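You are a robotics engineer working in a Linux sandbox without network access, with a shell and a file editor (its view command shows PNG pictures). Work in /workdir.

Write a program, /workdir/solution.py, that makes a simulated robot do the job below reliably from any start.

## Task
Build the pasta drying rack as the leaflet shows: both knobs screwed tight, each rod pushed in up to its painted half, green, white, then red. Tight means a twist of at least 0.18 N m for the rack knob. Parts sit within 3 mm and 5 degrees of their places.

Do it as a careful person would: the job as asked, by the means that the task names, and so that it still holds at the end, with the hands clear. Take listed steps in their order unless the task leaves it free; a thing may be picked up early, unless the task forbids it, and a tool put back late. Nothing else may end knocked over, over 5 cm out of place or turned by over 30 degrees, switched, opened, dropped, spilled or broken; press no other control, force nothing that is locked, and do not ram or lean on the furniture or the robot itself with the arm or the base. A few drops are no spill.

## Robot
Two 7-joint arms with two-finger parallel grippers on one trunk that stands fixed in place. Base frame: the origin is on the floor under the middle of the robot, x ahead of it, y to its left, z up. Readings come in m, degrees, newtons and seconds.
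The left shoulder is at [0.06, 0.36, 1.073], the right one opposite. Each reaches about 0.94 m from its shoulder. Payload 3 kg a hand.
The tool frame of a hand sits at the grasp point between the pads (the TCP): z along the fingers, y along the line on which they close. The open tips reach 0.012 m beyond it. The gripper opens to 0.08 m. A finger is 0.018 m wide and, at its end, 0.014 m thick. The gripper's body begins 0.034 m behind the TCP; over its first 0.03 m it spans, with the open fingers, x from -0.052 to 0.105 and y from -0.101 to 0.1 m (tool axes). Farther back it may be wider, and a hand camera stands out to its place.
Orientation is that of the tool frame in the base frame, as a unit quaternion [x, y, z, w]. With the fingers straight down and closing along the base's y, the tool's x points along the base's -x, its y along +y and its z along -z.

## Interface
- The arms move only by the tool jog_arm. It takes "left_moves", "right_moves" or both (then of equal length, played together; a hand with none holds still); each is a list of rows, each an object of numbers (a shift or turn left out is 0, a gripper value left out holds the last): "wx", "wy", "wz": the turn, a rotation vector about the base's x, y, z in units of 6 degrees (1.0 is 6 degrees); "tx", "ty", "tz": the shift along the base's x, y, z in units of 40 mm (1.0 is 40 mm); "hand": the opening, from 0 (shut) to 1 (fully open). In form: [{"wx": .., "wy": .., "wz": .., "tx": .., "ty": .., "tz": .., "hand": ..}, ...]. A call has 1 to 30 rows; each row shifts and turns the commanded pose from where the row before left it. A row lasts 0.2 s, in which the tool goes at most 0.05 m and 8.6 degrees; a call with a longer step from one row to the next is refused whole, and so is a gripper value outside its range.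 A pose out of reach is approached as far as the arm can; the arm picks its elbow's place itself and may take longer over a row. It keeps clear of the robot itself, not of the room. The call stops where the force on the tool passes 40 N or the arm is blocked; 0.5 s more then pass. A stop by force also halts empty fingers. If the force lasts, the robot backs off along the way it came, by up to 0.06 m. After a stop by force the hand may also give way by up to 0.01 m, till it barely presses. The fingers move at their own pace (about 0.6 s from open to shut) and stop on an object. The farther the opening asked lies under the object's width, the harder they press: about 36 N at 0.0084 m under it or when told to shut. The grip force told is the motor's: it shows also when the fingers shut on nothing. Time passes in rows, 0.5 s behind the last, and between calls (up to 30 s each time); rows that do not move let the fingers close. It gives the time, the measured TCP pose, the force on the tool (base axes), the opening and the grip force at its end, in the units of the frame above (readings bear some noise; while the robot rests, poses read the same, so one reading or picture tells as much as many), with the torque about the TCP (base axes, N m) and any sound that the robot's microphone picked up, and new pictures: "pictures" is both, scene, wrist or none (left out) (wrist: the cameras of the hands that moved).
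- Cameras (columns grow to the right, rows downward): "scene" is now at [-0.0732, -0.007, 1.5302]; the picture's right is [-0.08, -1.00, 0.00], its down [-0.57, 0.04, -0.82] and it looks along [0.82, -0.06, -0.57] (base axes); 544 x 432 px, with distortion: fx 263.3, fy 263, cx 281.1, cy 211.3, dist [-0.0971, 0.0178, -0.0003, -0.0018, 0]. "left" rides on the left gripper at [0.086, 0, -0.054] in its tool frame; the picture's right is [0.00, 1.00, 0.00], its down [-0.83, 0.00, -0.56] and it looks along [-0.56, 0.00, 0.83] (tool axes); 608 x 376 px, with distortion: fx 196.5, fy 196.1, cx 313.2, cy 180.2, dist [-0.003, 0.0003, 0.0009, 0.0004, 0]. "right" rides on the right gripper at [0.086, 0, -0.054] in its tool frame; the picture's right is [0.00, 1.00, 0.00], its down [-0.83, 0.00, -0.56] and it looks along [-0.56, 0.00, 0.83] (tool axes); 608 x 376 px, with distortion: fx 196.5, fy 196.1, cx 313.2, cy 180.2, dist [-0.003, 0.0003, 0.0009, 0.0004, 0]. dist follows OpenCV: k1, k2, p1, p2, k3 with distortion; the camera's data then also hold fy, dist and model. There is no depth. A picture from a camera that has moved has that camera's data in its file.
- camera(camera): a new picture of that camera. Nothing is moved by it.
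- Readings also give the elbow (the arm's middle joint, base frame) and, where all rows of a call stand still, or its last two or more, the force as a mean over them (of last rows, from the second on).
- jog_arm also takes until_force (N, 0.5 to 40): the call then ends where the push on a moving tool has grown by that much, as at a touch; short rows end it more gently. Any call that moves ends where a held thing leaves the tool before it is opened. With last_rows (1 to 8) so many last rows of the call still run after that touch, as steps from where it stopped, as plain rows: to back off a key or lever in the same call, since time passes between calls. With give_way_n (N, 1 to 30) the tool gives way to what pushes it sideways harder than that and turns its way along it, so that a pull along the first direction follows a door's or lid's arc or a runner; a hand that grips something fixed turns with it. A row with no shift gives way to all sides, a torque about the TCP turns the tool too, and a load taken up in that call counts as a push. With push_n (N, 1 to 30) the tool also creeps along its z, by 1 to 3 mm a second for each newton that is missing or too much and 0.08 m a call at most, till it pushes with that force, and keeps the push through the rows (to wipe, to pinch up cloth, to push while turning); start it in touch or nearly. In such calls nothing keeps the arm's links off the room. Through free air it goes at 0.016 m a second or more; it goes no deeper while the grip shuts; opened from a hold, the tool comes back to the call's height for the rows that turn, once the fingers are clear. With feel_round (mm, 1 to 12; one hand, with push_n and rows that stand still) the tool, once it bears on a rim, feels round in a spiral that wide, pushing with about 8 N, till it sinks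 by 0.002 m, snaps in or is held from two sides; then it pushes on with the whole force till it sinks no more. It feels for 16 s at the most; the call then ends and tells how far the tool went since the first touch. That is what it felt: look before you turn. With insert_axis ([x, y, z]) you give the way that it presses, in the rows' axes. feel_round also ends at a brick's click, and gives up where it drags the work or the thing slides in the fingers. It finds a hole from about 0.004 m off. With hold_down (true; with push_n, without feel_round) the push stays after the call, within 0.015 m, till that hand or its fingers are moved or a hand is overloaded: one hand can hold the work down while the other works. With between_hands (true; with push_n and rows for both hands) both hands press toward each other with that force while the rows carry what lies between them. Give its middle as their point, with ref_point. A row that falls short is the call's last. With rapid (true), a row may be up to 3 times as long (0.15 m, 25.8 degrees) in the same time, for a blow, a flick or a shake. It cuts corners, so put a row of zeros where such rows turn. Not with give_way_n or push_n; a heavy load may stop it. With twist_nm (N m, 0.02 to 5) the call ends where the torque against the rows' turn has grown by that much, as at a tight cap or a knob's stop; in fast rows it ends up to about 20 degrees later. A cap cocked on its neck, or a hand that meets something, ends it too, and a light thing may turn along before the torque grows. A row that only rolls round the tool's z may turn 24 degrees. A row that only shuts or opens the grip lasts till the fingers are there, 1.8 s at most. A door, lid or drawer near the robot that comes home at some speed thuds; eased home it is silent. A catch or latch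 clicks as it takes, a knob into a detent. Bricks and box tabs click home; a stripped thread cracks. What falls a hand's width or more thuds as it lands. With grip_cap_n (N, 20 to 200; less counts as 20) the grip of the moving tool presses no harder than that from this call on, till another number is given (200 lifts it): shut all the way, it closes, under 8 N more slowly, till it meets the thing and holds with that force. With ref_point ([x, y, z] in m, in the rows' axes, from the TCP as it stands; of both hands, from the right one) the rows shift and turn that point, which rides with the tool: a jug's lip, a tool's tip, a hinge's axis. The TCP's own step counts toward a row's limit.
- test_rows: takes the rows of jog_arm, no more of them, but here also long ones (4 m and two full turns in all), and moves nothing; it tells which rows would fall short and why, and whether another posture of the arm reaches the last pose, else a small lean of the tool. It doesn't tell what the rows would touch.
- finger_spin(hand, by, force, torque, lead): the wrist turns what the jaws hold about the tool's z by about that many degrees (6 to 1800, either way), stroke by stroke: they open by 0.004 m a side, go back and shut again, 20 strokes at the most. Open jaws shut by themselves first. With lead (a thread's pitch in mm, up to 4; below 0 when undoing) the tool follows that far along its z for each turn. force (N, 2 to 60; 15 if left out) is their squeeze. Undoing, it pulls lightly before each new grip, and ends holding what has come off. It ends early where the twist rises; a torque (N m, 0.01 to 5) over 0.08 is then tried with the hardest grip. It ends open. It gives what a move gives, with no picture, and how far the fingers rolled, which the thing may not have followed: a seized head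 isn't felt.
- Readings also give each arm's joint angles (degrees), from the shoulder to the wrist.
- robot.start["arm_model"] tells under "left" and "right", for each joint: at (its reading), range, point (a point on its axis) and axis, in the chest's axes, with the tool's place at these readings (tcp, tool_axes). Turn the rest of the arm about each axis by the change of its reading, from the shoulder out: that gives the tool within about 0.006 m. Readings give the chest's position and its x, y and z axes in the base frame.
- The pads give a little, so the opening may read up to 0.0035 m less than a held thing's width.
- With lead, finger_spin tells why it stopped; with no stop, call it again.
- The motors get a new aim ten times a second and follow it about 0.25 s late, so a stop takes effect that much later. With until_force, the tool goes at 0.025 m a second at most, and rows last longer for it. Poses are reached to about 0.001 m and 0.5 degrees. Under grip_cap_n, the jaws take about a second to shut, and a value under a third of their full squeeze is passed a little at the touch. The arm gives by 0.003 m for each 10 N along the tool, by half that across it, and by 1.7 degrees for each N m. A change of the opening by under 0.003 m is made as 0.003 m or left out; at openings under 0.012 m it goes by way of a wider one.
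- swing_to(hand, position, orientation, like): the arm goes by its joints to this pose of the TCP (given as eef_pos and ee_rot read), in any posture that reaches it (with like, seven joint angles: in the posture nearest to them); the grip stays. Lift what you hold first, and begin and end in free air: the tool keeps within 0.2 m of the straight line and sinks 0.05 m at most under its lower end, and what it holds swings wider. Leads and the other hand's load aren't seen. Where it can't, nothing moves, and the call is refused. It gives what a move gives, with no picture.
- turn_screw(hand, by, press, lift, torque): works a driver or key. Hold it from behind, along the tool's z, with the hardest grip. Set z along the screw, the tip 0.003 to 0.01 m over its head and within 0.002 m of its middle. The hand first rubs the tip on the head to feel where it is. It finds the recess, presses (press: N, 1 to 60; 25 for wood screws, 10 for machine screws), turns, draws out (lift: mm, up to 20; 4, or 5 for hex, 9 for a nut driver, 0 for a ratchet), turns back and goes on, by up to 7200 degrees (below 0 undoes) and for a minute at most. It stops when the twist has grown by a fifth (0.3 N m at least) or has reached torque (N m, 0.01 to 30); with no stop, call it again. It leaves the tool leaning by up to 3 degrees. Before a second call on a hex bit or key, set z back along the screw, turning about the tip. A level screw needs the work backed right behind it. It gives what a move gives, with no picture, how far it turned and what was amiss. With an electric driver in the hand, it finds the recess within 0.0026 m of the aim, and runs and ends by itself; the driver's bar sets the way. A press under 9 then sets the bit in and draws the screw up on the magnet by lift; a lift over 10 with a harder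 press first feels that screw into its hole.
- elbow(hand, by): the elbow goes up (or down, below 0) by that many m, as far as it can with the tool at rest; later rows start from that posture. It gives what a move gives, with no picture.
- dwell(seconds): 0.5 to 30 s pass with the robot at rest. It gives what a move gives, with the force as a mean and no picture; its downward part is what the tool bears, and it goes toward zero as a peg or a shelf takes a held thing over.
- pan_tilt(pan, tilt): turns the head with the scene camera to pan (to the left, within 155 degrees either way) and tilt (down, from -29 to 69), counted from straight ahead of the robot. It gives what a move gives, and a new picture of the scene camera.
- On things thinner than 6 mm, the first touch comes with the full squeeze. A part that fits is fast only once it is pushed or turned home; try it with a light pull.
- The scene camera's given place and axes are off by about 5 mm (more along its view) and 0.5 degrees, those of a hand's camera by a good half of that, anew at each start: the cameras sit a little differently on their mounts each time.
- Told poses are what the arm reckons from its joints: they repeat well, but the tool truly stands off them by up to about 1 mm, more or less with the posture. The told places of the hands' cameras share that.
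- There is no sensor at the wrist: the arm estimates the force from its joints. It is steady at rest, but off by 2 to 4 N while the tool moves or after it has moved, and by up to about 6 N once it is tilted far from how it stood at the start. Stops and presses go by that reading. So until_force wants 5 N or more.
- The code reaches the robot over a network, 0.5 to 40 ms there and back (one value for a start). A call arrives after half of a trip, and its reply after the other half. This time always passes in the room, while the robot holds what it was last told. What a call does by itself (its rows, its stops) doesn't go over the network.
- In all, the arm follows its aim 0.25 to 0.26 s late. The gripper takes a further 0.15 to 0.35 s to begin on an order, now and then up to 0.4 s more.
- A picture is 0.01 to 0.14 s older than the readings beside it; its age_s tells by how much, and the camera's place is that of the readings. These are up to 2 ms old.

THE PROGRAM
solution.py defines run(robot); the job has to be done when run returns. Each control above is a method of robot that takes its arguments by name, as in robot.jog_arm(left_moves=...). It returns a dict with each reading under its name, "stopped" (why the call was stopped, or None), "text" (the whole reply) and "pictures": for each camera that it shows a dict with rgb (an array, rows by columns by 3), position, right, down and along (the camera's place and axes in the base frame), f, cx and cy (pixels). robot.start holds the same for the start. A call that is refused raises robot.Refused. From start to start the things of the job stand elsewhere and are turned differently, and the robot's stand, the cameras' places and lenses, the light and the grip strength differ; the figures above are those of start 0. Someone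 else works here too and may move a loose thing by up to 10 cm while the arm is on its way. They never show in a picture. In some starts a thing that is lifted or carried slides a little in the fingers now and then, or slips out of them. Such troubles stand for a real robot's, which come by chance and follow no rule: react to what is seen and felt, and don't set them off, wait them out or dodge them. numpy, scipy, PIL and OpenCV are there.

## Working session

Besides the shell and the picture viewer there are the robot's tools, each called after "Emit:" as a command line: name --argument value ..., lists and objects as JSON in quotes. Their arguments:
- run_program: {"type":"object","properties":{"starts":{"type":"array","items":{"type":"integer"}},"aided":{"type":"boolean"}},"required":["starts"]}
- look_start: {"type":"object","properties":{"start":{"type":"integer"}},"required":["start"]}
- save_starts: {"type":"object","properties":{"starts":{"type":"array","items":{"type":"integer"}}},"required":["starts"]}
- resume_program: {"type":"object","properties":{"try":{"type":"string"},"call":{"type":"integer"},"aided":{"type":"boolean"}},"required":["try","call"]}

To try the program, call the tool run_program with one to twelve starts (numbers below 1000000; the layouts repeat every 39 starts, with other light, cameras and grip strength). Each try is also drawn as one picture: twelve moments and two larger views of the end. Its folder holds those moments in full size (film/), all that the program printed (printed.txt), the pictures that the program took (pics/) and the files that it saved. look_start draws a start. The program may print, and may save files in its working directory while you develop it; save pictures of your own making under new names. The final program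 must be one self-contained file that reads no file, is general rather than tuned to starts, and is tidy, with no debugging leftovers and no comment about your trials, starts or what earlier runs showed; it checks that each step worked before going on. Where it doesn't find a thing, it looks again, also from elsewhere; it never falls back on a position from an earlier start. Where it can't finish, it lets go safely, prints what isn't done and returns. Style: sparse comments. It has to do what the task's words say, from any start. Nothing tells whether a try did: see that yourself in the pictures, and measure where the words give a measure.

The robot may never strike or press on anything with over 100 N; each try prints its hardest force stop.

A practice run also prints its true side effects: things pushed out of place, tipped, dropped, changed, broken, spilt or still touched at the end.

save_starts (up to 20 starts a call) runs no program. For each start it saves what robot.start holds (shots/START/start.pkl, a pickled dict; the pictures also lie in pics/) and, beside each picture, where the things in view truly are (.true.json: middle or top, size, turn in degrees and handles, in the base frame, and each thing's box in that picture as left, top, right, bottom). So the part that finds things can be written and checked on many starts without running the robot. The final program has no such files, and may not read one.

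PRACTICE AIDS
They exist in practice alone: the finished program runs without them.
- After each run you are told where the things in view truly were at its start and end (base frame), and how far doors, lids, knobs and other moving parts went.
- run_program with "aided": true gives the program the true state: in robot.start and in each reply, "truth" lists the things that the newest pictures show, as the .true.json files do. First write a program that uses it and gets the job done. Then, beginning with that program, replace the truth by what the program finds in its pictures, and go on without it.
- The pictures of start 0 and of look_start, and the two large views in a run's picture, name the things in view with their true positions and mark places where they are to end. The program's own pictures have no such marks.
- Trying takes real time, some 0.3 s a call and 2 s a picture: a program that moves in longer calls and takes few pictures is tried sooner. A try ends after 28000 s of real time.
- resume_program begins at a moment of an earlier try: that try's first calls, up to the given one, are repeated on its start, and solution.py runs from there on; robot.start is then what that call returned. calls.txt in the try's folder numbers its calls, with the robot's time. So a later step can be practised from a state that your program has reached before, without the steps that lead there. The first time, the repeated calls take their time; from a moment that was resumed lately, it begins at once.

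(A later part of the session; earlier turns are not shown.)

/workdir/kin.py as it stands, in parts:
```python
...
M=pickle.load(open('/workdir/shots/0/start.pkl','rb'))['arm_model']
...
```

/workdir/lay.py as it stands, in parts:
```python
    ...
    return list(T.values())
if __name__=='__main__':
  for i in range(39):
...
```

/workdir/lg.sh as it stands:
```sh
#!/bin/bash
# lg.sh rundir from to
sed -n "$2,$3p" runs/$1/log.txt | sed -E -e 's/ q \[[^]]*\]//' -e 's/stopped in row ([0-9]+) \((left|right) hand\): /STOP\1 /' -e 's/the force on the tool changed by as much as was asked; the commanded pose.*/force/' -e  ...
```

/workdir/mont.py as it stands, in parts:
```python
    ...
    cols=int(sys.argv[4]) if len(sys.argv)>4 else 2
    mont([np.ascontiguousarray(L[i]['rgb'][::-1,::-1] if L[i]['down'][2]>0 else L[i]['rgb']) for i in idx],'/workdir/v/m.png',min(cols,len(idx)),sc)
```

```bash
cd /workdir; grep -o "heard.*" runs/010_start*/log.txt | cut -c1-60 | sort | uniq -c; cat > an1.py <<'EOF'
import re,sys
for s in (0,1,2,4,7,16):
    L=open(f'runs/010_start{s}/log.txt').read().split('\n')
    print('S',s); out=[];n=0
    for i,l in enumerate(L):
        if l.startswith('== knob'):
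            if out: print('   ',' '.join(out[:14]))
            out=[]; print(l[:70])
        m=re.search(r'stroke (\d+).*Tz (\S+)',l)
        if m and 'stopped' in l:
            k=re.search(r'\[.*, (\S+)\] (\S+) \d+ \[(\S+),',L[i+1])
            out.append(f"{m[1]}:z{k[3][-2:]},a{k[2][:-2]},T{m[2]}" if k else m[1]+'?')
        if l.startswith('== rod'): break
    print('   ',' '.join(out[:14]))
EOF
python3 an1.py
```

```text
      1 runs/010_start0/log.txt:heard: thud
      1 runs/010_start13/log.txt:heard: thud
      1 runs/010_start2/log.txt:heard: thud
      3 runs/010_start7/log.txt:heard: thud
S 0
== knob (-1, array([0.002, 0.   , 0.   ]), False)
    2149:z88,a-85,T-0.07 2186:z88,a-85,T-0.26 2204:z88,a-89,T0.03 2222:z88,a-90,T0.0 2246:z88,a-90,T-0.14 2249:z88,a-91,T0.12 2251:z88,a-92,T-0.11 2253:z88,a-102,T-0.21 2260:z88,a-101,T-0.26 2262:z88,a-102,T-0.27 2301:z88,a-105,T-0.03
== knob (-1, array([0.002, 0.   , 0.   ]), False)
    
S 1
== knob (-1, array([-0., -0., -0.]), False)
    1408:z99,a-86,T0.49 2200:z88,a-82,T0.29
== knob (1, array([0.003, 0.   , 0.   ]), False)
    2077:z88,a-47,T-0.02 2210:z88,a-48,T-0.2 2221:z88,a-49,T0.09 2234:z88,a-45,T-0.28 2237:z88,a-47,T-0.2 2247:z88,a-49,T0.08 2260:z88,a-47,T-0.27 2264:z88,a-49,T-0.07 2276:z88,a-49,T-0.25 2288:z88,a-49,T-0.08 2291:z88,a-49,T-0.18 2293:z88,a-49,T-0.05 2294:z88,a-48,T-0.2 2303:z88,a-43,T-0.1
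S 2
== knob (-1, array([-0.    , -0.0012, -0.    ]), False)
    2215?
== knob (-1, array([-0.    , -0.0012, -0.    ]), False)
    
S 4
== knob (-1, array([0., 0., 0.]), False)
    2206:z88,a-150,T-0.23 2281:z88,a-153,T-0.5 2289:z88,a-161,T-0.47 2306:z88,a-164,T-0.16 2328:z88,a-164,T-0.32 2332:z88,a-164,T-0.45 2334:z88,a-164,T-0.37 2337:z88,a-164,T-0.31 2340:z88,a-164,T-0.19 2342:z88,a-164,T-0.23 2345:z88,a-164,T-0.3 2366:z88,a-164,T-0.33 2368:z88,a-164,T-0.32 2391:z88,a-164,T-0.18
== knob (1, array([-0.003, -0.   , -0.   ]), True)
    1363:z91,a-8,T0.01 2211:z88,a-67,T-0.57 2230:z88,a-69,T-0.22 2250:z88,a-69,T-0.41 2251:z88,a-69,T-0.42 2251:z89,a-69,T-0.55 2253:z88,a-69,T-0.49 2254:z88,a-69,T-0.39 2255:z88,a-69,T-0.51 2256:z88,a-69,T-0.6 2258:z88,a-69,T-0.36 2259:z88,a-69,T-0.49 2275:z88,a-70,T-0.33 2295:z89,a-75,T-0.31
== knob (1, array([-0.003, -0.   , -0.   ]), True)
    
S 7
== knob (-1, array([-0., -0., -0.]), False)
    43:z95,a-149,T0.05 282:z94,a-37,T0.1 530:z93,a96,T0.24 1019:z92,a-63,T0.25 1279:z91,a43,T0.31 1481:z99,a-132,T0.23 1865:z89,a-178,T0.17 2168:z88,a-83,T0.09 2177:z88,a-84,T0.0 2184:z88,a-85,T0.0 2199:z88,a-85,T-0.09 2209:z88,a-85,T0.06 2220:z88,a-85,T0.06 2231:z88,a-85,T-0.16
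== knob (1, array([-0.002, -0.   , -0.   ]), True)
    479:z93,a112,T0.22 611:z93,a-20,T0.19 902:z92,a140,T0.26 1263:z91,a41,T0.26 2043:z88,a-6,T0.02 2191:z88,a-5,T-0.12 2191:z88,a1,T0.0 2192:z88,a3,T0.03 2196:z88,a-3,T-0.04 2206:z88,a3,T-0.06 2207:z88,a1,T-0.1 2212:z88,a3,T0.1 2216:z88,a-4,T0.01 2229:z88,a0,T0.11
S 16
== knob (-1, array([-0.002, -0.   , -0.   ]), False)
    2089:z88,a-53,T0.08 2187:z88,a-53,T-0.29 2190:z88,a-54,T-0.14 2195:z88,a-55,T0.05 2204:z88,a-56,T-0.03 2214:z88,a-61,T-0.52 2225:z88,a-61,T-0.04 2240:z88,a-64,T-0.09 2255:z88,a-64,T-0.02 2272:z88,a-64,T-0.13 2289:z88,a-64,T-0.21 2308:z88,a-65,T0.15 2326:z88,a-66,T-0.03 2344:z88,a-66,T0.01
== knob (1, array([-0.0012, -0.    , -0.    ]), True)
    2114:z88,a-21,T-0.18 2156:z88,a-23,T-0.44 2156:z88,a-26,T-0.25 2158:z88,a-28,T-0.28 2161:z88,a-30,T-0.26 2166:z88,a-31,T-0.23 2190:z88,a-38,T-0.19 2209:z88,a-38,T-0.24 2210:z88,a-38,T-0.22 2211:z88,a-38,T-0.35 2212:z88,a-37,T-0.4 2213:z88,a-40,T-0.26 2230:z88,a-41,T-0.27 2249:z88,a-40,T-0.14
== knob (1, array([-0.0012, -0.    , -0.    ]), True)
    
```

```bash
cd /workdir; F="s/ \[[-0-9. ]*\] e \[[^]]*\]//; s/the torque.*/TWIST/"; for s in 2 0; do n=$(grep -n "^LOST" runs/010_start$s/log.txt | head -1 | cut -d: -f1); echo S$s; ./lg.sh 010_start$s $((n-7)) $((n+1)) 330 | sed -E "$F" | cut -c1-260; grep -A22 "^LOST" runs/010_start$s/log.txt | grep knob; tail -8 runs/010_start$s/log.txt | cut -c1-120; done
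```

```text
S2
139 t221 l back [0.2 -0.2 0.4] F [-1 -0 0] Tz -0.05 o46.1 
140 t222 l grip [0.2 -0.2 0.4] F [-1 -0 -1] Tz -0.03 o30.7 
141 t227 l stroke 2068 [-0.0 -0.1 0.7] F [1 -1 -1] Tz -0.1 o30.7 
142 t228 l grip [-0.0 -0.1 0.7] F [1 -0 -1] Tz -0.14 o46.7 
143 t230 l back [0.0 -0.1 0.6] F [-1 0 -1] Tz -0.08 o46.7 
144 t232 l grip [-0.0 -0.0 0.5] F [-1 -0 -0] Tz 0.04 o30.7 
145 t235 l stroke 2215 [0.1 -0.2 65.7] F [1 -2 1] Tz 0.03 o0.0 STOP11 the held thing left the tool; the commanded pose is now the measured one
LOST left
147 t237 l  [0.1 -0.1 0.0] F [0 -0 -1] Tz 0.01 o80.0 
       rack knob [0.799, 0.098, 1.001] -22.0 0
       rack knob [0.66, 0.498, 0.807] -90.0 0
== knob (-1, array([-0.    , -0.0012, -0.    ]), False)
     rack knob [0.66, 0.498, 0.807] -90.0 0 [0.794, 0.821]
       rack knob [0.829, 0.096, 1.001] -15.0 0
       rack knob [0.741, 0.151, 0.776] -3.0 87
       red drying rod [0.735, -0.052, 0.79] -90.0 90
       red drying rod [0.735, -0.124, 0.79] -90.0 90
       rack knob [0.829, 0.096, 1.001] -15.0 0
       rack knob [0.741, 0.151, 0.776] -3.0 87
       pasta rack base [0.823, 0.236, 0.779] -88.0 0
       rail board [0.682, 0.233, 0.771] -90.0 0
       rod board [0.735, -0.087, 0.774] -90.0 0
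       pasta rack leaflet [1.051, 0.233, 0.893] -90.0 0
S0
287 t401 l grip [0.1 -0.1 0.1] F [2 -1 0] Tz -0.1 o46.2 
288 t403 l back [-0.0 -0.2 -0.1] F [2 0 -0] Tz 0.11 o46.2 
289 t404 l grip [0.1 -0.1 -0.1] F [2 3 1] Tz -0.04 o0.0 
290 t407 l stroke 2447 [0.3 -0.3 -0.2] F [2 -5 1] Tz 0.22 o0.0 
291 t408 l grip [0.1 -0.3 -0.3] F [2 -1 -1] Tz 0.05 o46.5 
     rack knob [0.787, -0.095, 1.001] -108.0 0 [0.988, 1.015]
     pasta rack base [0.803, 0.044, 0.779] -97.0 0 [0.76, 0.798]
LOST left
294 t410 l  [0.1 -0.3 -0.3] F [2 -1 -1] Tz 0.01 o80.0 
       rack knob [0.787, -0.095, 1.001] -108.0 0
       rack knob [0.66, 0.298, 0.807] -90.0 0
== knob (-1, array([0.002, 0.   , 0.   ]), False)
     rack knob [0.66, 0.298, 0.807] -90.0 0 [0.794, 0.821]
       rack knob [0.814, -0.103, 1.001] -102.0 0
       rack knob [0.763, -0.058, 0.798] -144.0 90
       red drying rod [0.714, -0.246, 0.79] -91.0 90
       red drying rod [0.713, -0.318, 0.79] -91.0 90
       rack knob [0.814, -0.103, 1.001] -102.0 0
       rack knob [0.763, -0.058, 0.798] -144.0 90
       pasta rack base [0.816, 0.037, 0.779] -91.0 0
       rail board [0.68, 0.033, 0.771] -91.0 0
       pasta rack leaflet [1.045, 0.033, 0.893] -90.0 0
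       rod board [0.714, -0.281, 0.774] -91.0 0
```

```bash
cd /workdir; F="s/ \[[-0-9. ]*\] e \[[^]]*\]//; s/the torque.*/TWIST/"; for s in 4 16 7; do for n in $(grep -n "^done" runs/010_start$s/log.txt | cut -d: -f1); do echo S$s; grep -B12 -m1 "^done" <(tail -n +$((n-12)) runs/010_start$s/log.txt) | grep "knob \[" | tail -1;  ./lg.sh 010_start$s $((n+1)) $((n+19)) 330 | sed -E "$F" | sed -E 's/^[0-9]+ t[0-9]+ l //; s/ o[0-9.]+//' | grep -v grip| awk '/tight/{printf "%s%s ", $4, $NF; next} {print}' | cut -c1-200; done; done; grep -h "finger_force" -m1 runs/010_start1/printed.txt; python3 - <<'EOF'
import pickle,glob
for s in (0,1,2,4,7,9,13,16):
    for f in sorted(glob.glob(f'runs/010_start{s}/snap_*.pkl')):
        p=pickle.load(open(f,'rb'))
        if p['tag']=='post_grip': print(s,p['state']['left_finger_force'],end='; '); break
EOF
```

```text
S4
     rack knob [0.816, -0.006, 1.001] -175.0 0 [0.988, 1.015]
 [-0.1 0.3 0.3] F [-2 4 -0] Tz -0.09 
0.9]0.04 1.2]0.19 0.9]0.23 0.9]0.17      rack knob [0.816, -0.006, 1.001] -177.0 0 [0.988, 1.015]
     pasta rack base [0.837, 0.133, 0.779] -99.0 0 [0.76, 0.798]
0.8]0.02 0.7]-0.2 0.8]0.36 1.2]0.4      rack knob [0.813, -0.005, 1.002] -178.0 0 [0.988, 1.015]
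     pasta rack base [0.837, 0.133, 0.779] -99.0 0 [0.76, 0.798]
 [-0.0 0.1 0.2] F [-1 2 1] Tz -0.08 
     rack knob [0.813, -0.004, 1.001] -177.0 0 [0.988, 1.015]
     pasta rack base [0.836, 0.134, 0.779] -99.0 0 [0.76, 0.798]
S16
     rack knob [0.836, 0.042, 1.001] -80.0 0 [0.988, 1.015]
 [0.1 0.1 0.6] F [-1 0 -0] Tz -0.01 
1.3]0.28 1.5]0.48 1.4]0.42 1.3]0.28      rack knob [0.834, 0.042, 1.001] -82.0 0 [0.988, 1.015]
     pasta rack base [0.863, 0.18, 0.779] -101.0 0 [0.76, 0.798]
1.1]0.21 1.2]0.38 1.4]0.32 1.5]0.43      rack knob [0.834, 0.043, 1.001] -82.0 0 [0.988, 1.015]
     pasta rack base [0.863, 0.18, 0.779] -102.0 0 [0.76, 0.798]
 [-0.1 -0.4 0.8] F [0 0 -1] Tz 0.12 
     rack knob [0.835, 0.043, 1.001] -81.0 0 [0.988, 1.015]
     pasta rack base [0.863, 0.18, 0.779] -102.0 0 [0.76, 0.798]
S7
     rack knob [0.834, -0.107, 1.002] -85.0 0 [0.988, 1.015]
 [0.1 0.1 0.2] F [-1 0 1] Tz 0.25 
0.0]0.35 0.6]0.49 0.6]0.42 0.4]0.34      rack knob [0.833, -0.107, 1.002] -86.0 0 [0.988, 1.015]
     pasta rack base [0.827, 0.034, 0.779] -88.0 0 [0.76, 0.798]
0.3]0.15 0.5]0.48 0.6]0.45 0.5]0.48      rack knob [0.832, -0.107, 1.002] -87.0 0 [0.988, 1.015]
     pasta rack base [0.827, 0.034, 0.779] -88.0 0 [0.76, 0.798]
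 [-0.1 -0.1 -0.1] F [1 0 2] Tz 0.13 
     rack knob [0.832, -0.106, 1.001] -86.0 0 [0.988, 1.015]
     pasta rack base [0.827, 0.034, 0.779] -88.0 0 [0.76, 0.798]
S7
     rack knob [0.822, 0.174, 1.002] -6.0 0 [0.988, 1.015]
 [-0.3 0.2 0.3] F [1 -2 -2] Tz 0.38 
0.8]0.67 0.9]0.43 0.9]0.48 1.2]0.7      rack knob [0.821, 0.173, 1.001] -8.0 0 [0.988, 1.015]
     pasta rack base [0.827, 0.034, 0.779] -88.0 0 [0.76, 0.798]
0.8]0.58 0.8]0.49 0.5]0.41 0.7]0.39      rack knob [0.821, 0.173, 1.001] -8.0 0 [0.988, 1.015]
     pasta rack base [0.827, 0.034, 0.779] -88.0 0 [0.76, 0.798]
 [0.1 0.2 0.2] F [-0 1 0] Tz 0.29 
     rack knob [0.821, 0.173, 1.001] -8.0 0 [0.988, 1.015]
     pasta rack base [0.827, 0.034, 0.779] -88.0 0 [0.76, 0.798]
0 36.4; 1 25.5; 2 24.7; 4 35.6; 7 34.4; 9 38.6; 13 42.5; 16 36.2; 
```

```bash
cd /workdir; F="s/ \[[-0-9. ]*\] e \[[^]]*\]//"; for s in 1 7; do grep -E -A40 "== rod" runs/010_start$s/log.txt | grep -E "== rod|^rod|enter|rack rail|drying rod|LOST|heard|reach" | sed -E 's/ q \[[^]]*\]//' | sed -E "$F" | sed -E 's/^[0-9]+ t[0-9]+ //; s/array//; s/drying rod//; s/ \[[0-9., ]*\]$//' | cut -c1-90 | grep -v "^       " | head -$([ $s = 1 ] && echo 60 || echo 22); done
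```

```text
== rod ('green', 0, ([0.    , 0.    , 0.0015]))
rod green 0 right spare 0.036 0.055 0 20
     green  [0.727, -0.205, 0.79] -89.0 90
     green  [0.678, 0.139, 0.973] -90.0 90
     rack rail [0.819, 0.035, 0.973] -90.0 0
r enter [-0.1 0.6 0.1] F [1 -1 1] Tz 0.12 o13.9 
     rack rail [0.819, 0.035, 0.973] -90.0 0
     green  [0.819, 0.14, 0.973] -89.0 92
     rack rail [0.819, 0.035, 0.973] -90.0 0
== rod ('green', 1, ([-0.    , -0.    , -0.0015]))
rod green 1 right spare 0.034 0.07 0 0
     green  [0.729, -0.347, 0.79] -89.0 90
     green  [0.678, 0.103, 0.972] -90.0 90
     rack rail [0.819, 0.035, 0.973] -90.0 0
r enter [-0.1 0.3 -0.0] F [-1 -1 -1] Tz 0.14 o13.9 
     rack rail [0.819, 0.035, 0.973] -90.0 0
     green  [0.819, 0.105, 0.973] -90.0 92
     rack rail [0.819, 0.035, 0.973] -90.0 0
== rod ('white', 2, ([0., 0., 0.]))
rod white 2 right spare 0.042 0.055 0 0
     white  [0.727, -0.169, 0.79] -89.0 90
     white  [0.677, 0.069, 0.974] -90.0 90
     rack rail [0.819, 0.035, 0.973] -90.0 0
r enter [-0.1 0.4 -0.0] F [1 -2 1] Tz 0.2 o13.9 
     rack rail [0.819, 0.035, 0.973] -90.0 0
     white  [0.819, 0.07, 0.973] -89.0 92
     rack rail [0.819, 0.035, 0.973] -90.0 0
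== rod ('white', 3, ([-0., -0., -0.]))
rod white 3 right spare 0.061 0.055 0 0
     white  [0.728, -0.277, 0.79] -89.0 90
     white  [0.679, 0.035, 0.973] -90.0 90
     rack rail [0.819, 0.035, 0.973] -90.0 0
r enter [0.2 0.5 0.0] F [1 0 0] Tz 0.14 o13.9 
     rack rail [0.819, 0.035, 0.973] -90.0 0
     white  [0.819, 0.035, 0.973] -89.0 92
     rack rail [0.819, 0.035, 0.973] -90.0 0
== rod ('white', 4, ([-0.    , -0.    , -0.0025]))
rod white 4 right spare 0.079 0.055 0 0
     white  [0.73, -0.386, 0.79] -89.0 90
     white  [0.678, -0.001, 0.974] -90.0 90
     rack rail [0.819, 0.035, 0.973] -90.0 0
r enter [0.2 0.7 -0.1] F [-1 0 2] Tz 0.02 o13.9 
     rack rail [0.819, 0.035, 0.973] -90.0 0
     white  [0.819, 0.0, 0.973] -89.0 92
     rack rail [0.819, 0.035, 0.973] -90.0 0
== rod ('red', 5, ([-0., -0., -0.]))
rod red 5 right spare 0.096 0.055 0 0
     red  [0.728, -0.242, 0.79] -89.0 90
     red  [0.678, -0.035, 0.973] -89.0 90
     rack rail [0.819, 0.035, 0.973] -90.0 0
r enter [0.1 0.5 0.0] F [-1 -0 -1] Tz 0.21 o13.9 
     rack rail [0.819, 0.035, 0.973] -90.0 0
     red  [0.819, -0.035, 0.973] -89.0 92
     rack rail [0.819, 0.035, 0.973] -90.0 0
== rod ('red', 6, ([-0.    , -0.    , -0.0025]))
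rod red 6 right spare 0.111 0.055 0 0
     red  [0.729, -0.314, 0.79] -89.0 90
     red  [0.677, -0.07, 0.973] -90.0 90
     rack rail [0.819, 0.035, 0.973] -90.0 0
r enter [-0.1 0.7 0.1] F [1 -1 0] Tz -0.01 o13.9 
== rod ('green', 0, ([-0.    , -0.0035, -0.    ]))
rod green 0 right spare 0.034 0.055 0 20
     green  [0.808, -0.21, 0.79] -89.0 90
     green  [0.682, 0.133, 0.973] -88.0 90
     rack rail [0.827, 0.034, 0.973] -87.0 0
r enter [-0.0 0.1 0.2] F [-2 1 2] Tz 0.13 o13.8 
     rack rail [0.84, 0.037, 0.973] -91.0 1
r enter [-0.0 0.1 0.0] F [-1 0 1] Tz 0.04 o13.8 
     rack rail [0.84, 0.037, 0.973] -91.0 1
r grip [0.1 0.5 0.1] F [1 -1 1] Tz 0.16 o20.2 heard: thud
     green  [0.838, 0.142, 0.786] -93.0 92
     rack rail [0.903, 0.05, 0.973] -112.0 0
== rod ('green', 1, ([0.    , 0.    , 0.0035]))
rod green 1 right spare 0.005 0.088 0 55
     green  [0.809, -0.352, 0.79] -89.0 90
     green  [0.791, 0.154, 0.981] -116.0 98
     rack rail [0.903, 0.05, 0.973] -112.0 0
r enter [0.2 0.2 0.3] F [1 0 3] Tz 0.13 o13.4 
     rack rail [0.903, 0.05, 0.973] -112.0 0
r grip [0.2 0.1 0.2] F [2 0 2] Tz 0.14 o19.5 heard: thud
     green  [0.838, 0.142, 0.786] -93.0 92
     rack rail [0.903, 0.05, 0.973] -112.0 0
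```

```bash
cd /workdir; cat mont.py cam.py lay.py; cat > snaps.py <<'EOF'
import pickle,glob,cv2,numpy as np,sys
def load(run,tags=None,cam=None):
    out=[]
    for f in sorted(glob.glob(f'/workdir/runs/{run}/snap_*.pkl'),key=lambda f:int(f.split('_')[-1][:-4])):
        p=pickle.load(open(f,'rb'))
        if (tags is None or p['tag'] in tags) and (cam is None or p['cam']==cam):
            p['rgb']=cv2.imdecode(p.pop('png'),1); out.append(p)
    return out
def sheet(ims,out='/workdir/v/m.png',cols=3,labels=None,scale=1):
    H=max(i.shape[0] for i in ims);W=max(i.shape[1] for i in ims);R=(len(ims)+cols-1)//cols
    S=np.zeros((R*H,cols*W,3),np.uint8)
    for k,i in enumerate(ims):
        i=np.ascontiguousarray(i).copy()
        if labels: cv2.putText(i,str(labels[k]),(4,14),0,0.5,(255,255,0),1)
        S[k//cols*H:k//cols*H+i.shape[0],k%cols*W:k%cols*W+i.shape[1]]=i
    if scale!=1: S=cv2.resize(S,None,fx=scale,fy=scale,interpolation=cv2.INTER_AREA if scale<1 else cv2.INTER_CUBIC)
    cv2.imwrite(out,S[...,::-1])
if __name__=='__main__':
    P=load(sys.argv[1],sys.argv[2].split(','))[:int(sys.argv[3]) if len(sys.argv)>3 else 9]
    sheet([p['rgb'] for p in P],labels=[f"{p['n']} {p['cam']} {p['tag']}" for p in P])
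EOF
python3 snaps.py 010_start1 survey,survey2,base,post_pre,post_grip,post_carry,post_hover 9
```

```text
import sys,pickle,numpy as np,cv2
def mont(ims,out,cols=2,scale=1.5):
    ims=[cv2.resize(i,None,fx=scale,fy=scale,interpolation=cv2.INTER_CUBIC) for i in ims]
    h=max(i.shape[0] for i in ims); w=max(i.shape[1] for i in ims)
    rows=(len(ims)+cols-1)//cols
    W=np.zeros((h*rows,w*cols,3),np.uint8)
    for k,i in enumerate(ims): W[k//cols*h:k//cols*h+i.shape[0],k%cols*w:k%cols*w+i.shape[1]]=i
    cv2.imwrite(out,W[:,:,::-1])
if __name__=='__main__':
    L=pickle.load(open(sys.argv[1]+'/snaps.pkl','rb'))
    idx=[int(a) for a in sys.argv[2].split(',')]
    sc=float(sys.argv[3]) if len(sys.argv)>3 else 1.5
    cols=int(sys.argv[4]) if len(sys.argv)>4 else 2
    mont([np.ascontiguousarray(L[i]['rgb'][::-1,::-1] if L[i]['down'][2]>0 else L[i]['rgb']) for i in idx],'/workdir/v/m.png',min(cols,len(idx)),sc)
import numpy as np,cv2,pickle
np.set_printoptions(precision=4, suppress=True, linewidth=200)
def axes(p): return np.array([p['right'],p['down'],p['along']])
def K(p): return np.array([[p['f'],0,p['cx']],[0,p.get('fy',p['f']),p['cy']],[0,0,1]])
def proj(p,X):
    X=np.atleast_2d(X).astype(float); c=(X-p['position'])@axes(p).T
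    return cv2.projectPoints(c,np.zeros(3),np.zeros(3),K(p),np.array(p['dist'],float))[0][:,0]
def ray(p,uv):
    n=cv2.undistortPoints(np.array(uv,float).reshape(-1,1,2),K(p),np.array(p['dist'],float))[:,0]
    return np.c_[n,np.ones(len(n))]@axes(p)
def hit(p,uv,ax,val):
    d=ray(p,uv); return p['position']+d*((val-p['position'][ax])/d[:,ax])[:,None]
import json,pickle,numpy as np
def things(i):
    T={}
    for c in ['scene','left','right']:
        for t in json.load(open(f'/workdir/shots/{i}/pics/000_{c}.true.json'))['things']:
            T[(t['name'],tuple(t['centre']))]=t
    return list(T.values())
if __name__=='__main__':
  for i in range(39):
    T=things(i)
    d=pickle.load(open(f'shots/{i}/start.pkl','rb'))
    g=lambda n:[t for t in T if t['name']==n]
    s=f'{i:2d} '
    for n in ['pasta rack base','rack rail','post board','rod board','pasta rack leaflet']:
        if not g(n): s+='--- |'; continue
        t=g(n)[0]; s+=f"{t['centre'][0]:.3f} {t['centre'][1]:+.3f} {t['yaw']:4.0f}| "
    rods=sorted([t for t in T if 'drying rod' in t['name']],key=lambda t:-t['centre'][1])
    s+=''.join(t['name'][0] for t in rods)
    print(s, len(T))
```

View /workdir/v/m.png

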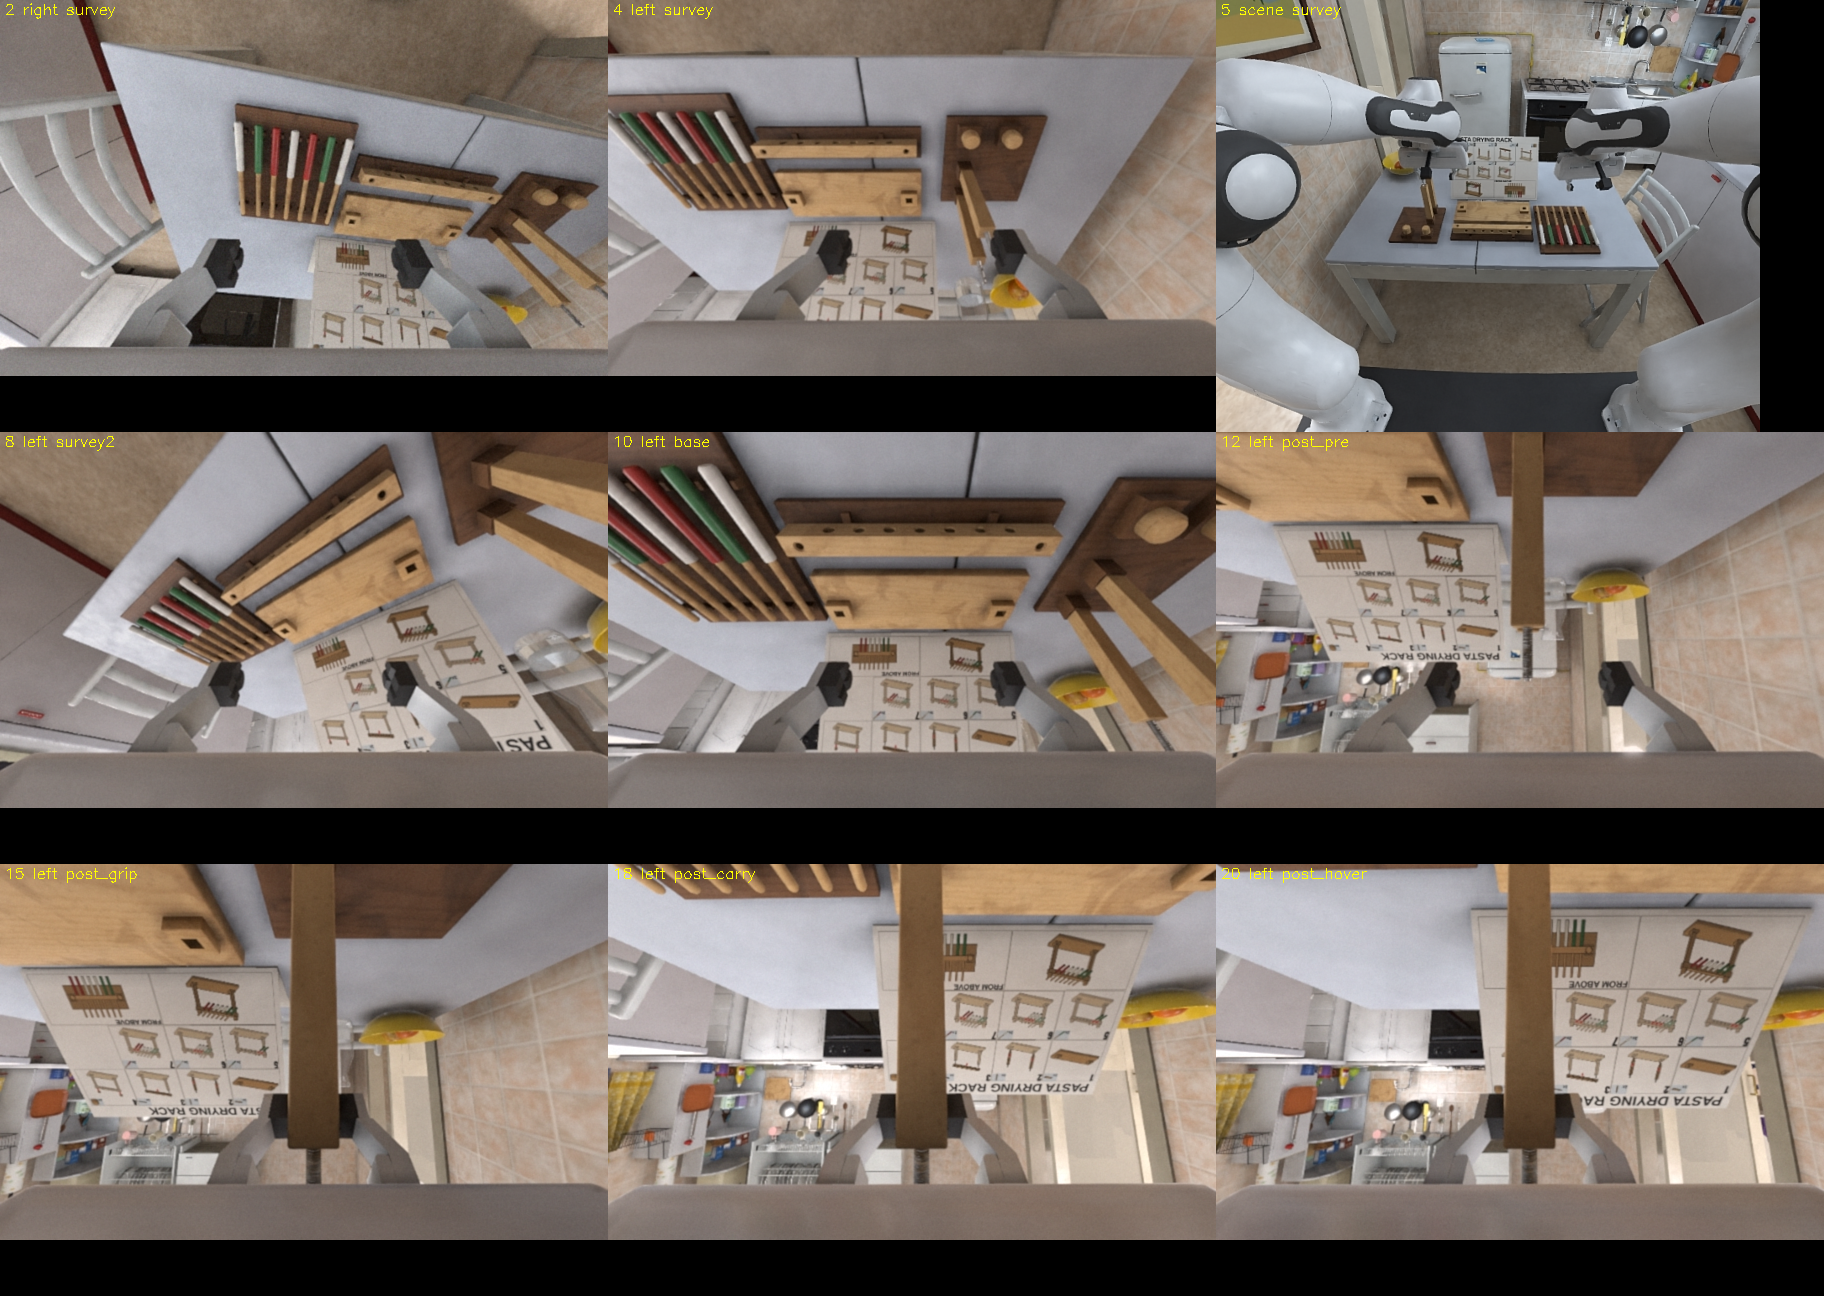

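```bash
cd /workdir; python3 - <<'EOF'
from snaps import *
P=load('010_start1'); seen=set(); Q=[]
for p in P:
    k=(p['tag'],p['cam'])
    if p['tag'] in 'overview rail_pre2 rail_grip rail_hover rail_done knob_look knob_pre knob_carry knob_hover knob_done rods rod_pre rod_lift rod_hover rod_enter rod_done'.split() and k not in seen: seen.add(k); Q.append(p)
Q=[q for q in Q if q['tag'] not in ('rail_done','rods')]
sheet([p['rgb'] for p in Q[:15]],labels=[f"{p['n']} {p['cam']} {p['tag']}" for p in Q])
EOF
```

```text
(no output)
```

View /workdir/v/m.png

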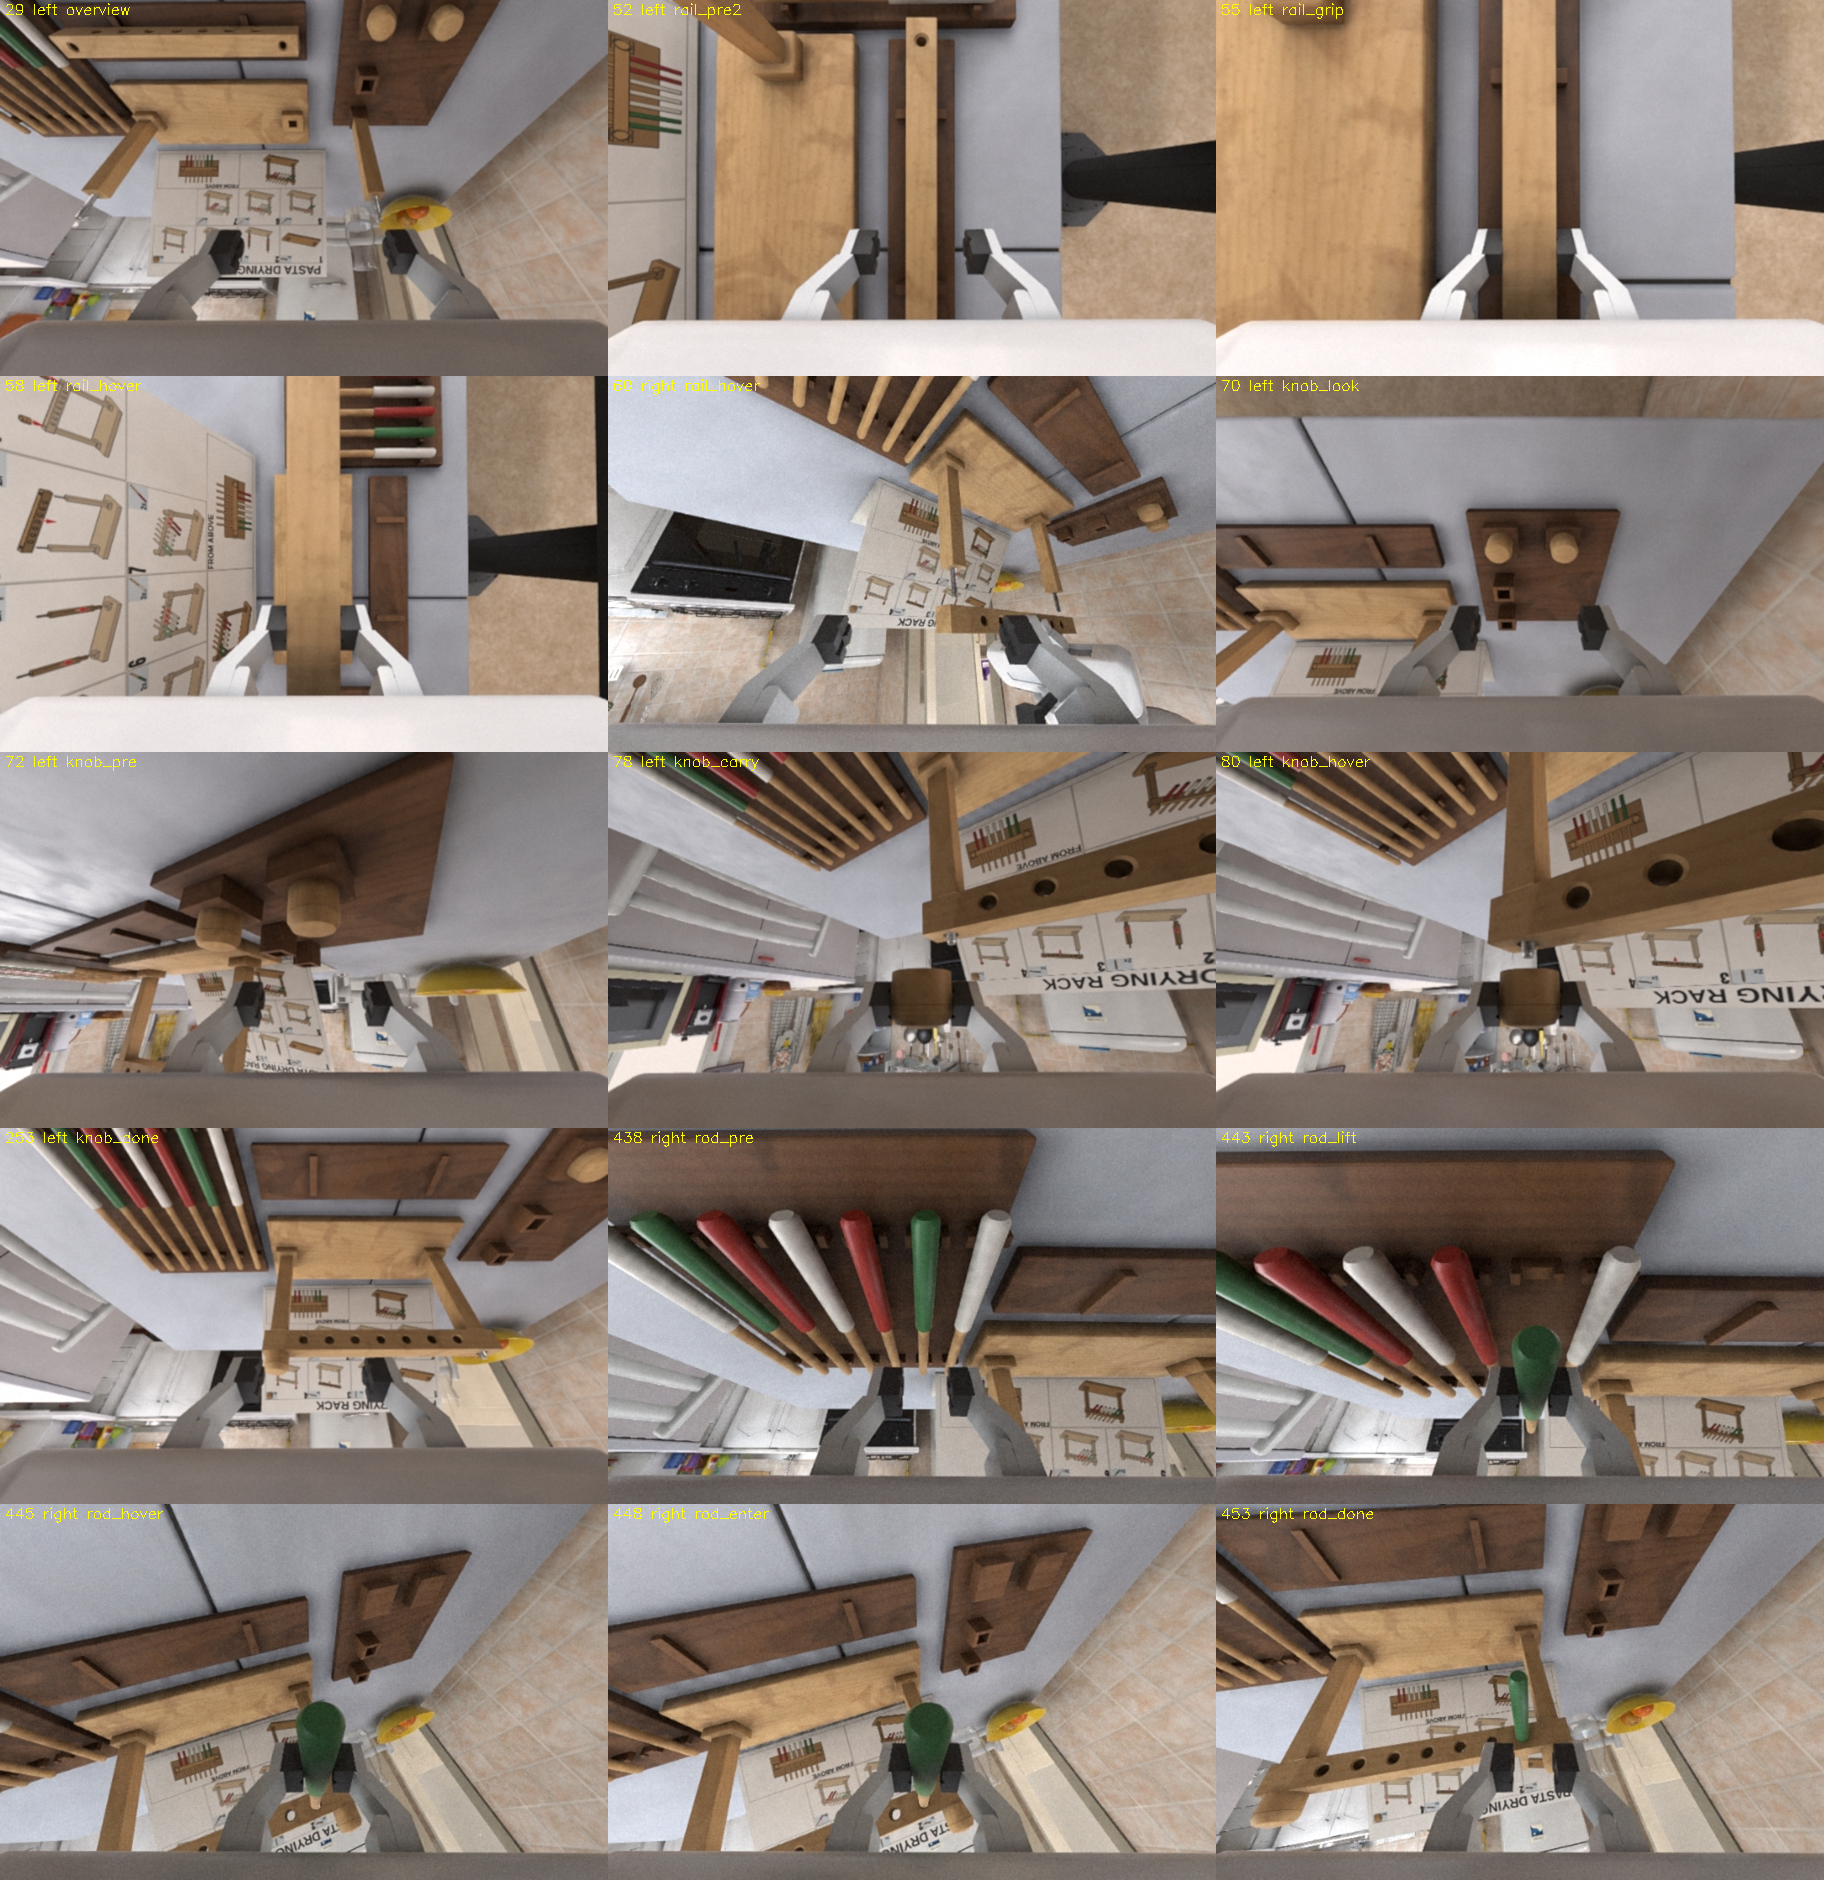

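```bash
cd /workdir; cat > an2.py <<'EOF'
import pickle,glob,numpy as np,sys
from scipy.spatial.transform import Rotation as Rot
for run in sys.argv[1:]:
    print(run)
    F=sorted(glob.glob(f'runs/{run}/snap_*.pkl')); prev={}; rel=None; out=[]
    for f in F:
        p=pickle.load(open(f,'rb')); st=p['state']; tag=p['tag']
        for t in p['truth']:
            if 'board' in t['name'] or 'base' in t['name'] or 'leaflet' in t['name']:
                c=np.array(t['centre']); o=prev.get(t['name'])
                if o is not None and np.linalg.norm(c-o)>0.006: out.append(f"{p['n']}:{tag}:{t['name'][-10:]} moved {np.round((c-o)[:2]*1000)}")
                prev[t['name']]=c
        kind=tag.split('_')[0]
        if tag.endswith(('_grip','_lift','_carry','_hover','_hover2')) and p['cam']==min(('left','right'),key=lambda h:st[h+'_opening']):
            h=p['cam']; P=np.array(st[h+'_eef_pos']); R=Rot.from_quat(st[h+'_ee_rot']).as_matrix()
            T=[t for t in p['truth'] if kind in t['name'] and 'board' not in t['name']]
            if not T: continue
            t=min(T,key=lambda t:np.linalg.norm(np.array(t['centre'])-P)); r=R.T@(np.array(t['centre'])-P)*1000
            if tag.endswith('_grip'): rel=r
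            elif rel is not None and np.linalg.norm(r-rel)>2.2: out.append(f"{p['n']}:{tag} slid {np.round(r-rel)} tilt {t['tilt']}"); rel=r
    print('   ','\n    '.join(out[:9]))
EOF
python3 an2.py 010_start0 010_start1 010_start2 010_start4 010_start7 010_start9 010_start13 010_start16
```

```text
010_start0
    273:knob_turn: rack base moved [-6.  1.]
    278:knob_turn: rack base moved [-6.  5.]
    308:knob_hover: rack base moved [2. 0.]
    308:knob_hover slid [-3.  0. -0.] tilt 32
    310:knob_hover2: rack base moved [11. -3.]
010_start1
    
010_start2
    146:lost: rack base moved [-10.   5.]
    161:knob_hover slid [ 1.  0. -3.] tilt 28
    163:knob_hover2: rack base moved [10.  6.]
    167:lost: rack base moved [ 2. -7.]
010_start4
    182:knob_turn: rack base moved [ 8. -4.]
    187:knob_turn: rack base moved [16. -2.]
    904:knob_turn: rack base moved [-13.  -1.]
    919:knob_turn: rack base moved [-6.  0.]
    979:lost: rack base moved [ -7. -10.]
010_start7
    18:drag1: rack base moved [-18.   1.]
    25:drag1: rack base moved [-25.  -1.]
    25:drag1:rail board moved [-10.   0.]
    546:rod_enter: rack base moved [9. 3.]
    554:rod_done: rack base moved [67. 13.]
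    563:rod_hover slid [ -6.  -2. -25.] tilt 98
    566:rod_enter:ck leaflet moved [20. -5.]
    591:rod_lift slid [ 7. -0. 14.] tilt 80
    593:rod_hover slid [2. 2. 4.] tilt 76
010_start9
    18:drag1: rack base moved [-42.   5.]
    18:drag1:rail board moved [-20.  -1.]
    28:post_carry slid [13. -1. 12.] tilt 0
    30:post_hover slid [ 4.  2. -5.] tilt 6
010_start13
    56:rail_hover slid [-2. 12. -1.] tilt 0
010_start16
    18:drag1: rack base moved [-25.   0.]
    25:drag1: rack base moved [-7. -1.]
    1009:knob_turn: rack base moved [28. -2.]
    102:knob_hover: rack base moved [-28.   2.]
    1026:knob_turn: rack base moved [28. -2.]
    104:knob_hover2: rack base moved [-28.   3.]
    1044:knob_turn: rack base moved [28. -3.]
    108:knob_turn: rack base moved [-22.   3.]
    108:knob_turn:rail board moved [ 9. -2.]
```

```bash
cd /workdir; for s in 0 2 4 7 16; do echo S$s; sed -n '/== post/,/== rail/p' runs/010_start$s/log.txt | grep -E '^[0-9]+ t' | grep -v "grip\|off\|insert" | sed -E 's/.* (\[[-0-9. ]*\]) e .* q (\[[^]]*\]).*/\2/' | tr '\n' ' ' | sed -E 's/\[[-0-9]+ [-0-9]+ ([-0-9]+) [-0-9]+ ([-0-9]+ [-0-9]+) [-0-9]+\]/(\1|\2)/g'; echo; done; python3 -c "
from kin import *
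for k in ('at','range','point','axis','tcp'): print(k,np.round(M['left'][k],3).tolist())
print(np.round(M['right']['range'],0).tolist())
"; grep -h -A3 -i "test_rows" runs/00*/printed.txt runs/00*/log.txt 2>/dev/null | head -10 | cut -c1-400
```

```text
S0
(-18|-114 -7) (1|-115 -1) (1|-83 -2) (14|-64 37) (15|-60 39) (24|-44 50) (25|-12 39) (-6|-67 -4) (-8|-66 -5) (6|-56 2) (-1|-70 8) (2|-64 9) (19|-28 24) (22|-11 39) 
S2
(25|92 -1) (23|101 -3) (17|72 -0) (-52|50 8) (-49|49 11) (-69|39 32) (-81|31 42) (-40|91 18) (-36|95 20) (-41|86 21) (-39|88 8) (-38|85 12) (-69|41 24) (-79|29 42) 
S4
(31|23 -15) (24|24 -17) (18|26 -10) (-57|40 16) (-53|39 19) (-64|35 37) (-81|26 41) (-29|86 6) (-26|90 8) (-32|76 10) (-34|72 1) (-34|70 5) (-70|39 24) (-82|29 41) 
S7
(-23|-40 -10) (-20|-37 -12) (-9|-38 -4) (-20|-31 30) (-16|-25 36) (-9|-19 44) (-10|-6 39) (-10|-6 -4) (-8|-6 -4) (-7|-6 2) (-38|-8 -2) (-29|-6 1) (-30|-6 22) (-30|-2 39) 
S16
(27|21 -10) (20|20 -11) (16|27 -4) (-51|32 12) (-47|32 15) (-55|24 32) (-71|14 38) (-27|78 12) (-25|78 13) (-31|71 17) (-30|73 2) (-31|70 6) (-63|34 24) (-79|22 39) 
at [18.26, 4.15, 5.24, 116.82, -0.42, 59.01, 23.69]
range [[-164.0, 164.0], [-99.0, 99.0], [-164.0, 164.0], [6.0, 174.0], [-164.0, 164.0], [-33.0, 179.0], [-209.0, 119.0]]
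point [[0.06, 0.36, 0.0], [0.06, 0.36, 0.0], [0.082, 0.353, 0.315], [0.157, 0.32, 0.309], [0.498, 0.171, 0.182], [0.498, 0.171, 0.182], [0.578, 0.136, 0.076]]
axis [[0.0, 0.0, -1.0], [0.313, 0.95, 0.0], [-0.069, 0.023, -0.997], [0.398, 0.917, -0.007], [-0.785, 0.345, 0.514], [0.402, 0.916, -0.0], [-0.0, 0.0, 1.0]]
tcp [0.578, 0.136, -0.024]
[[-164.0, 164.0], [-99.0, 99.0], [-164.0, 164.0], [6.0, 174.0], [-164.0, 164.0], [-33.0, 179.0], [-209.0, 119.0]]
```

```bash
cd /workdir
python3 - <<'EOF'
from snaps import *
P={(p['n']):p for p in load('010_start1')}
def c(n,x,y,w=150,h=110): return cv2.resize(np.ascontiguousarray(P[n]['rgb'][y:y+h,x:x+w][::-1,::-1]),None,fx=4,fy=4,interpolation=cv2.INTER_CUBIC)
sheet([c(15,110,20),c(72,180,80,200,146)[:440,:600],c(72,240,100),c(80,250,120),c(253,400,30),c(438,280,60),c(52,240,0),c(10,170,240),c(10,440,70)])
EOF
```

```text
(no output)
```

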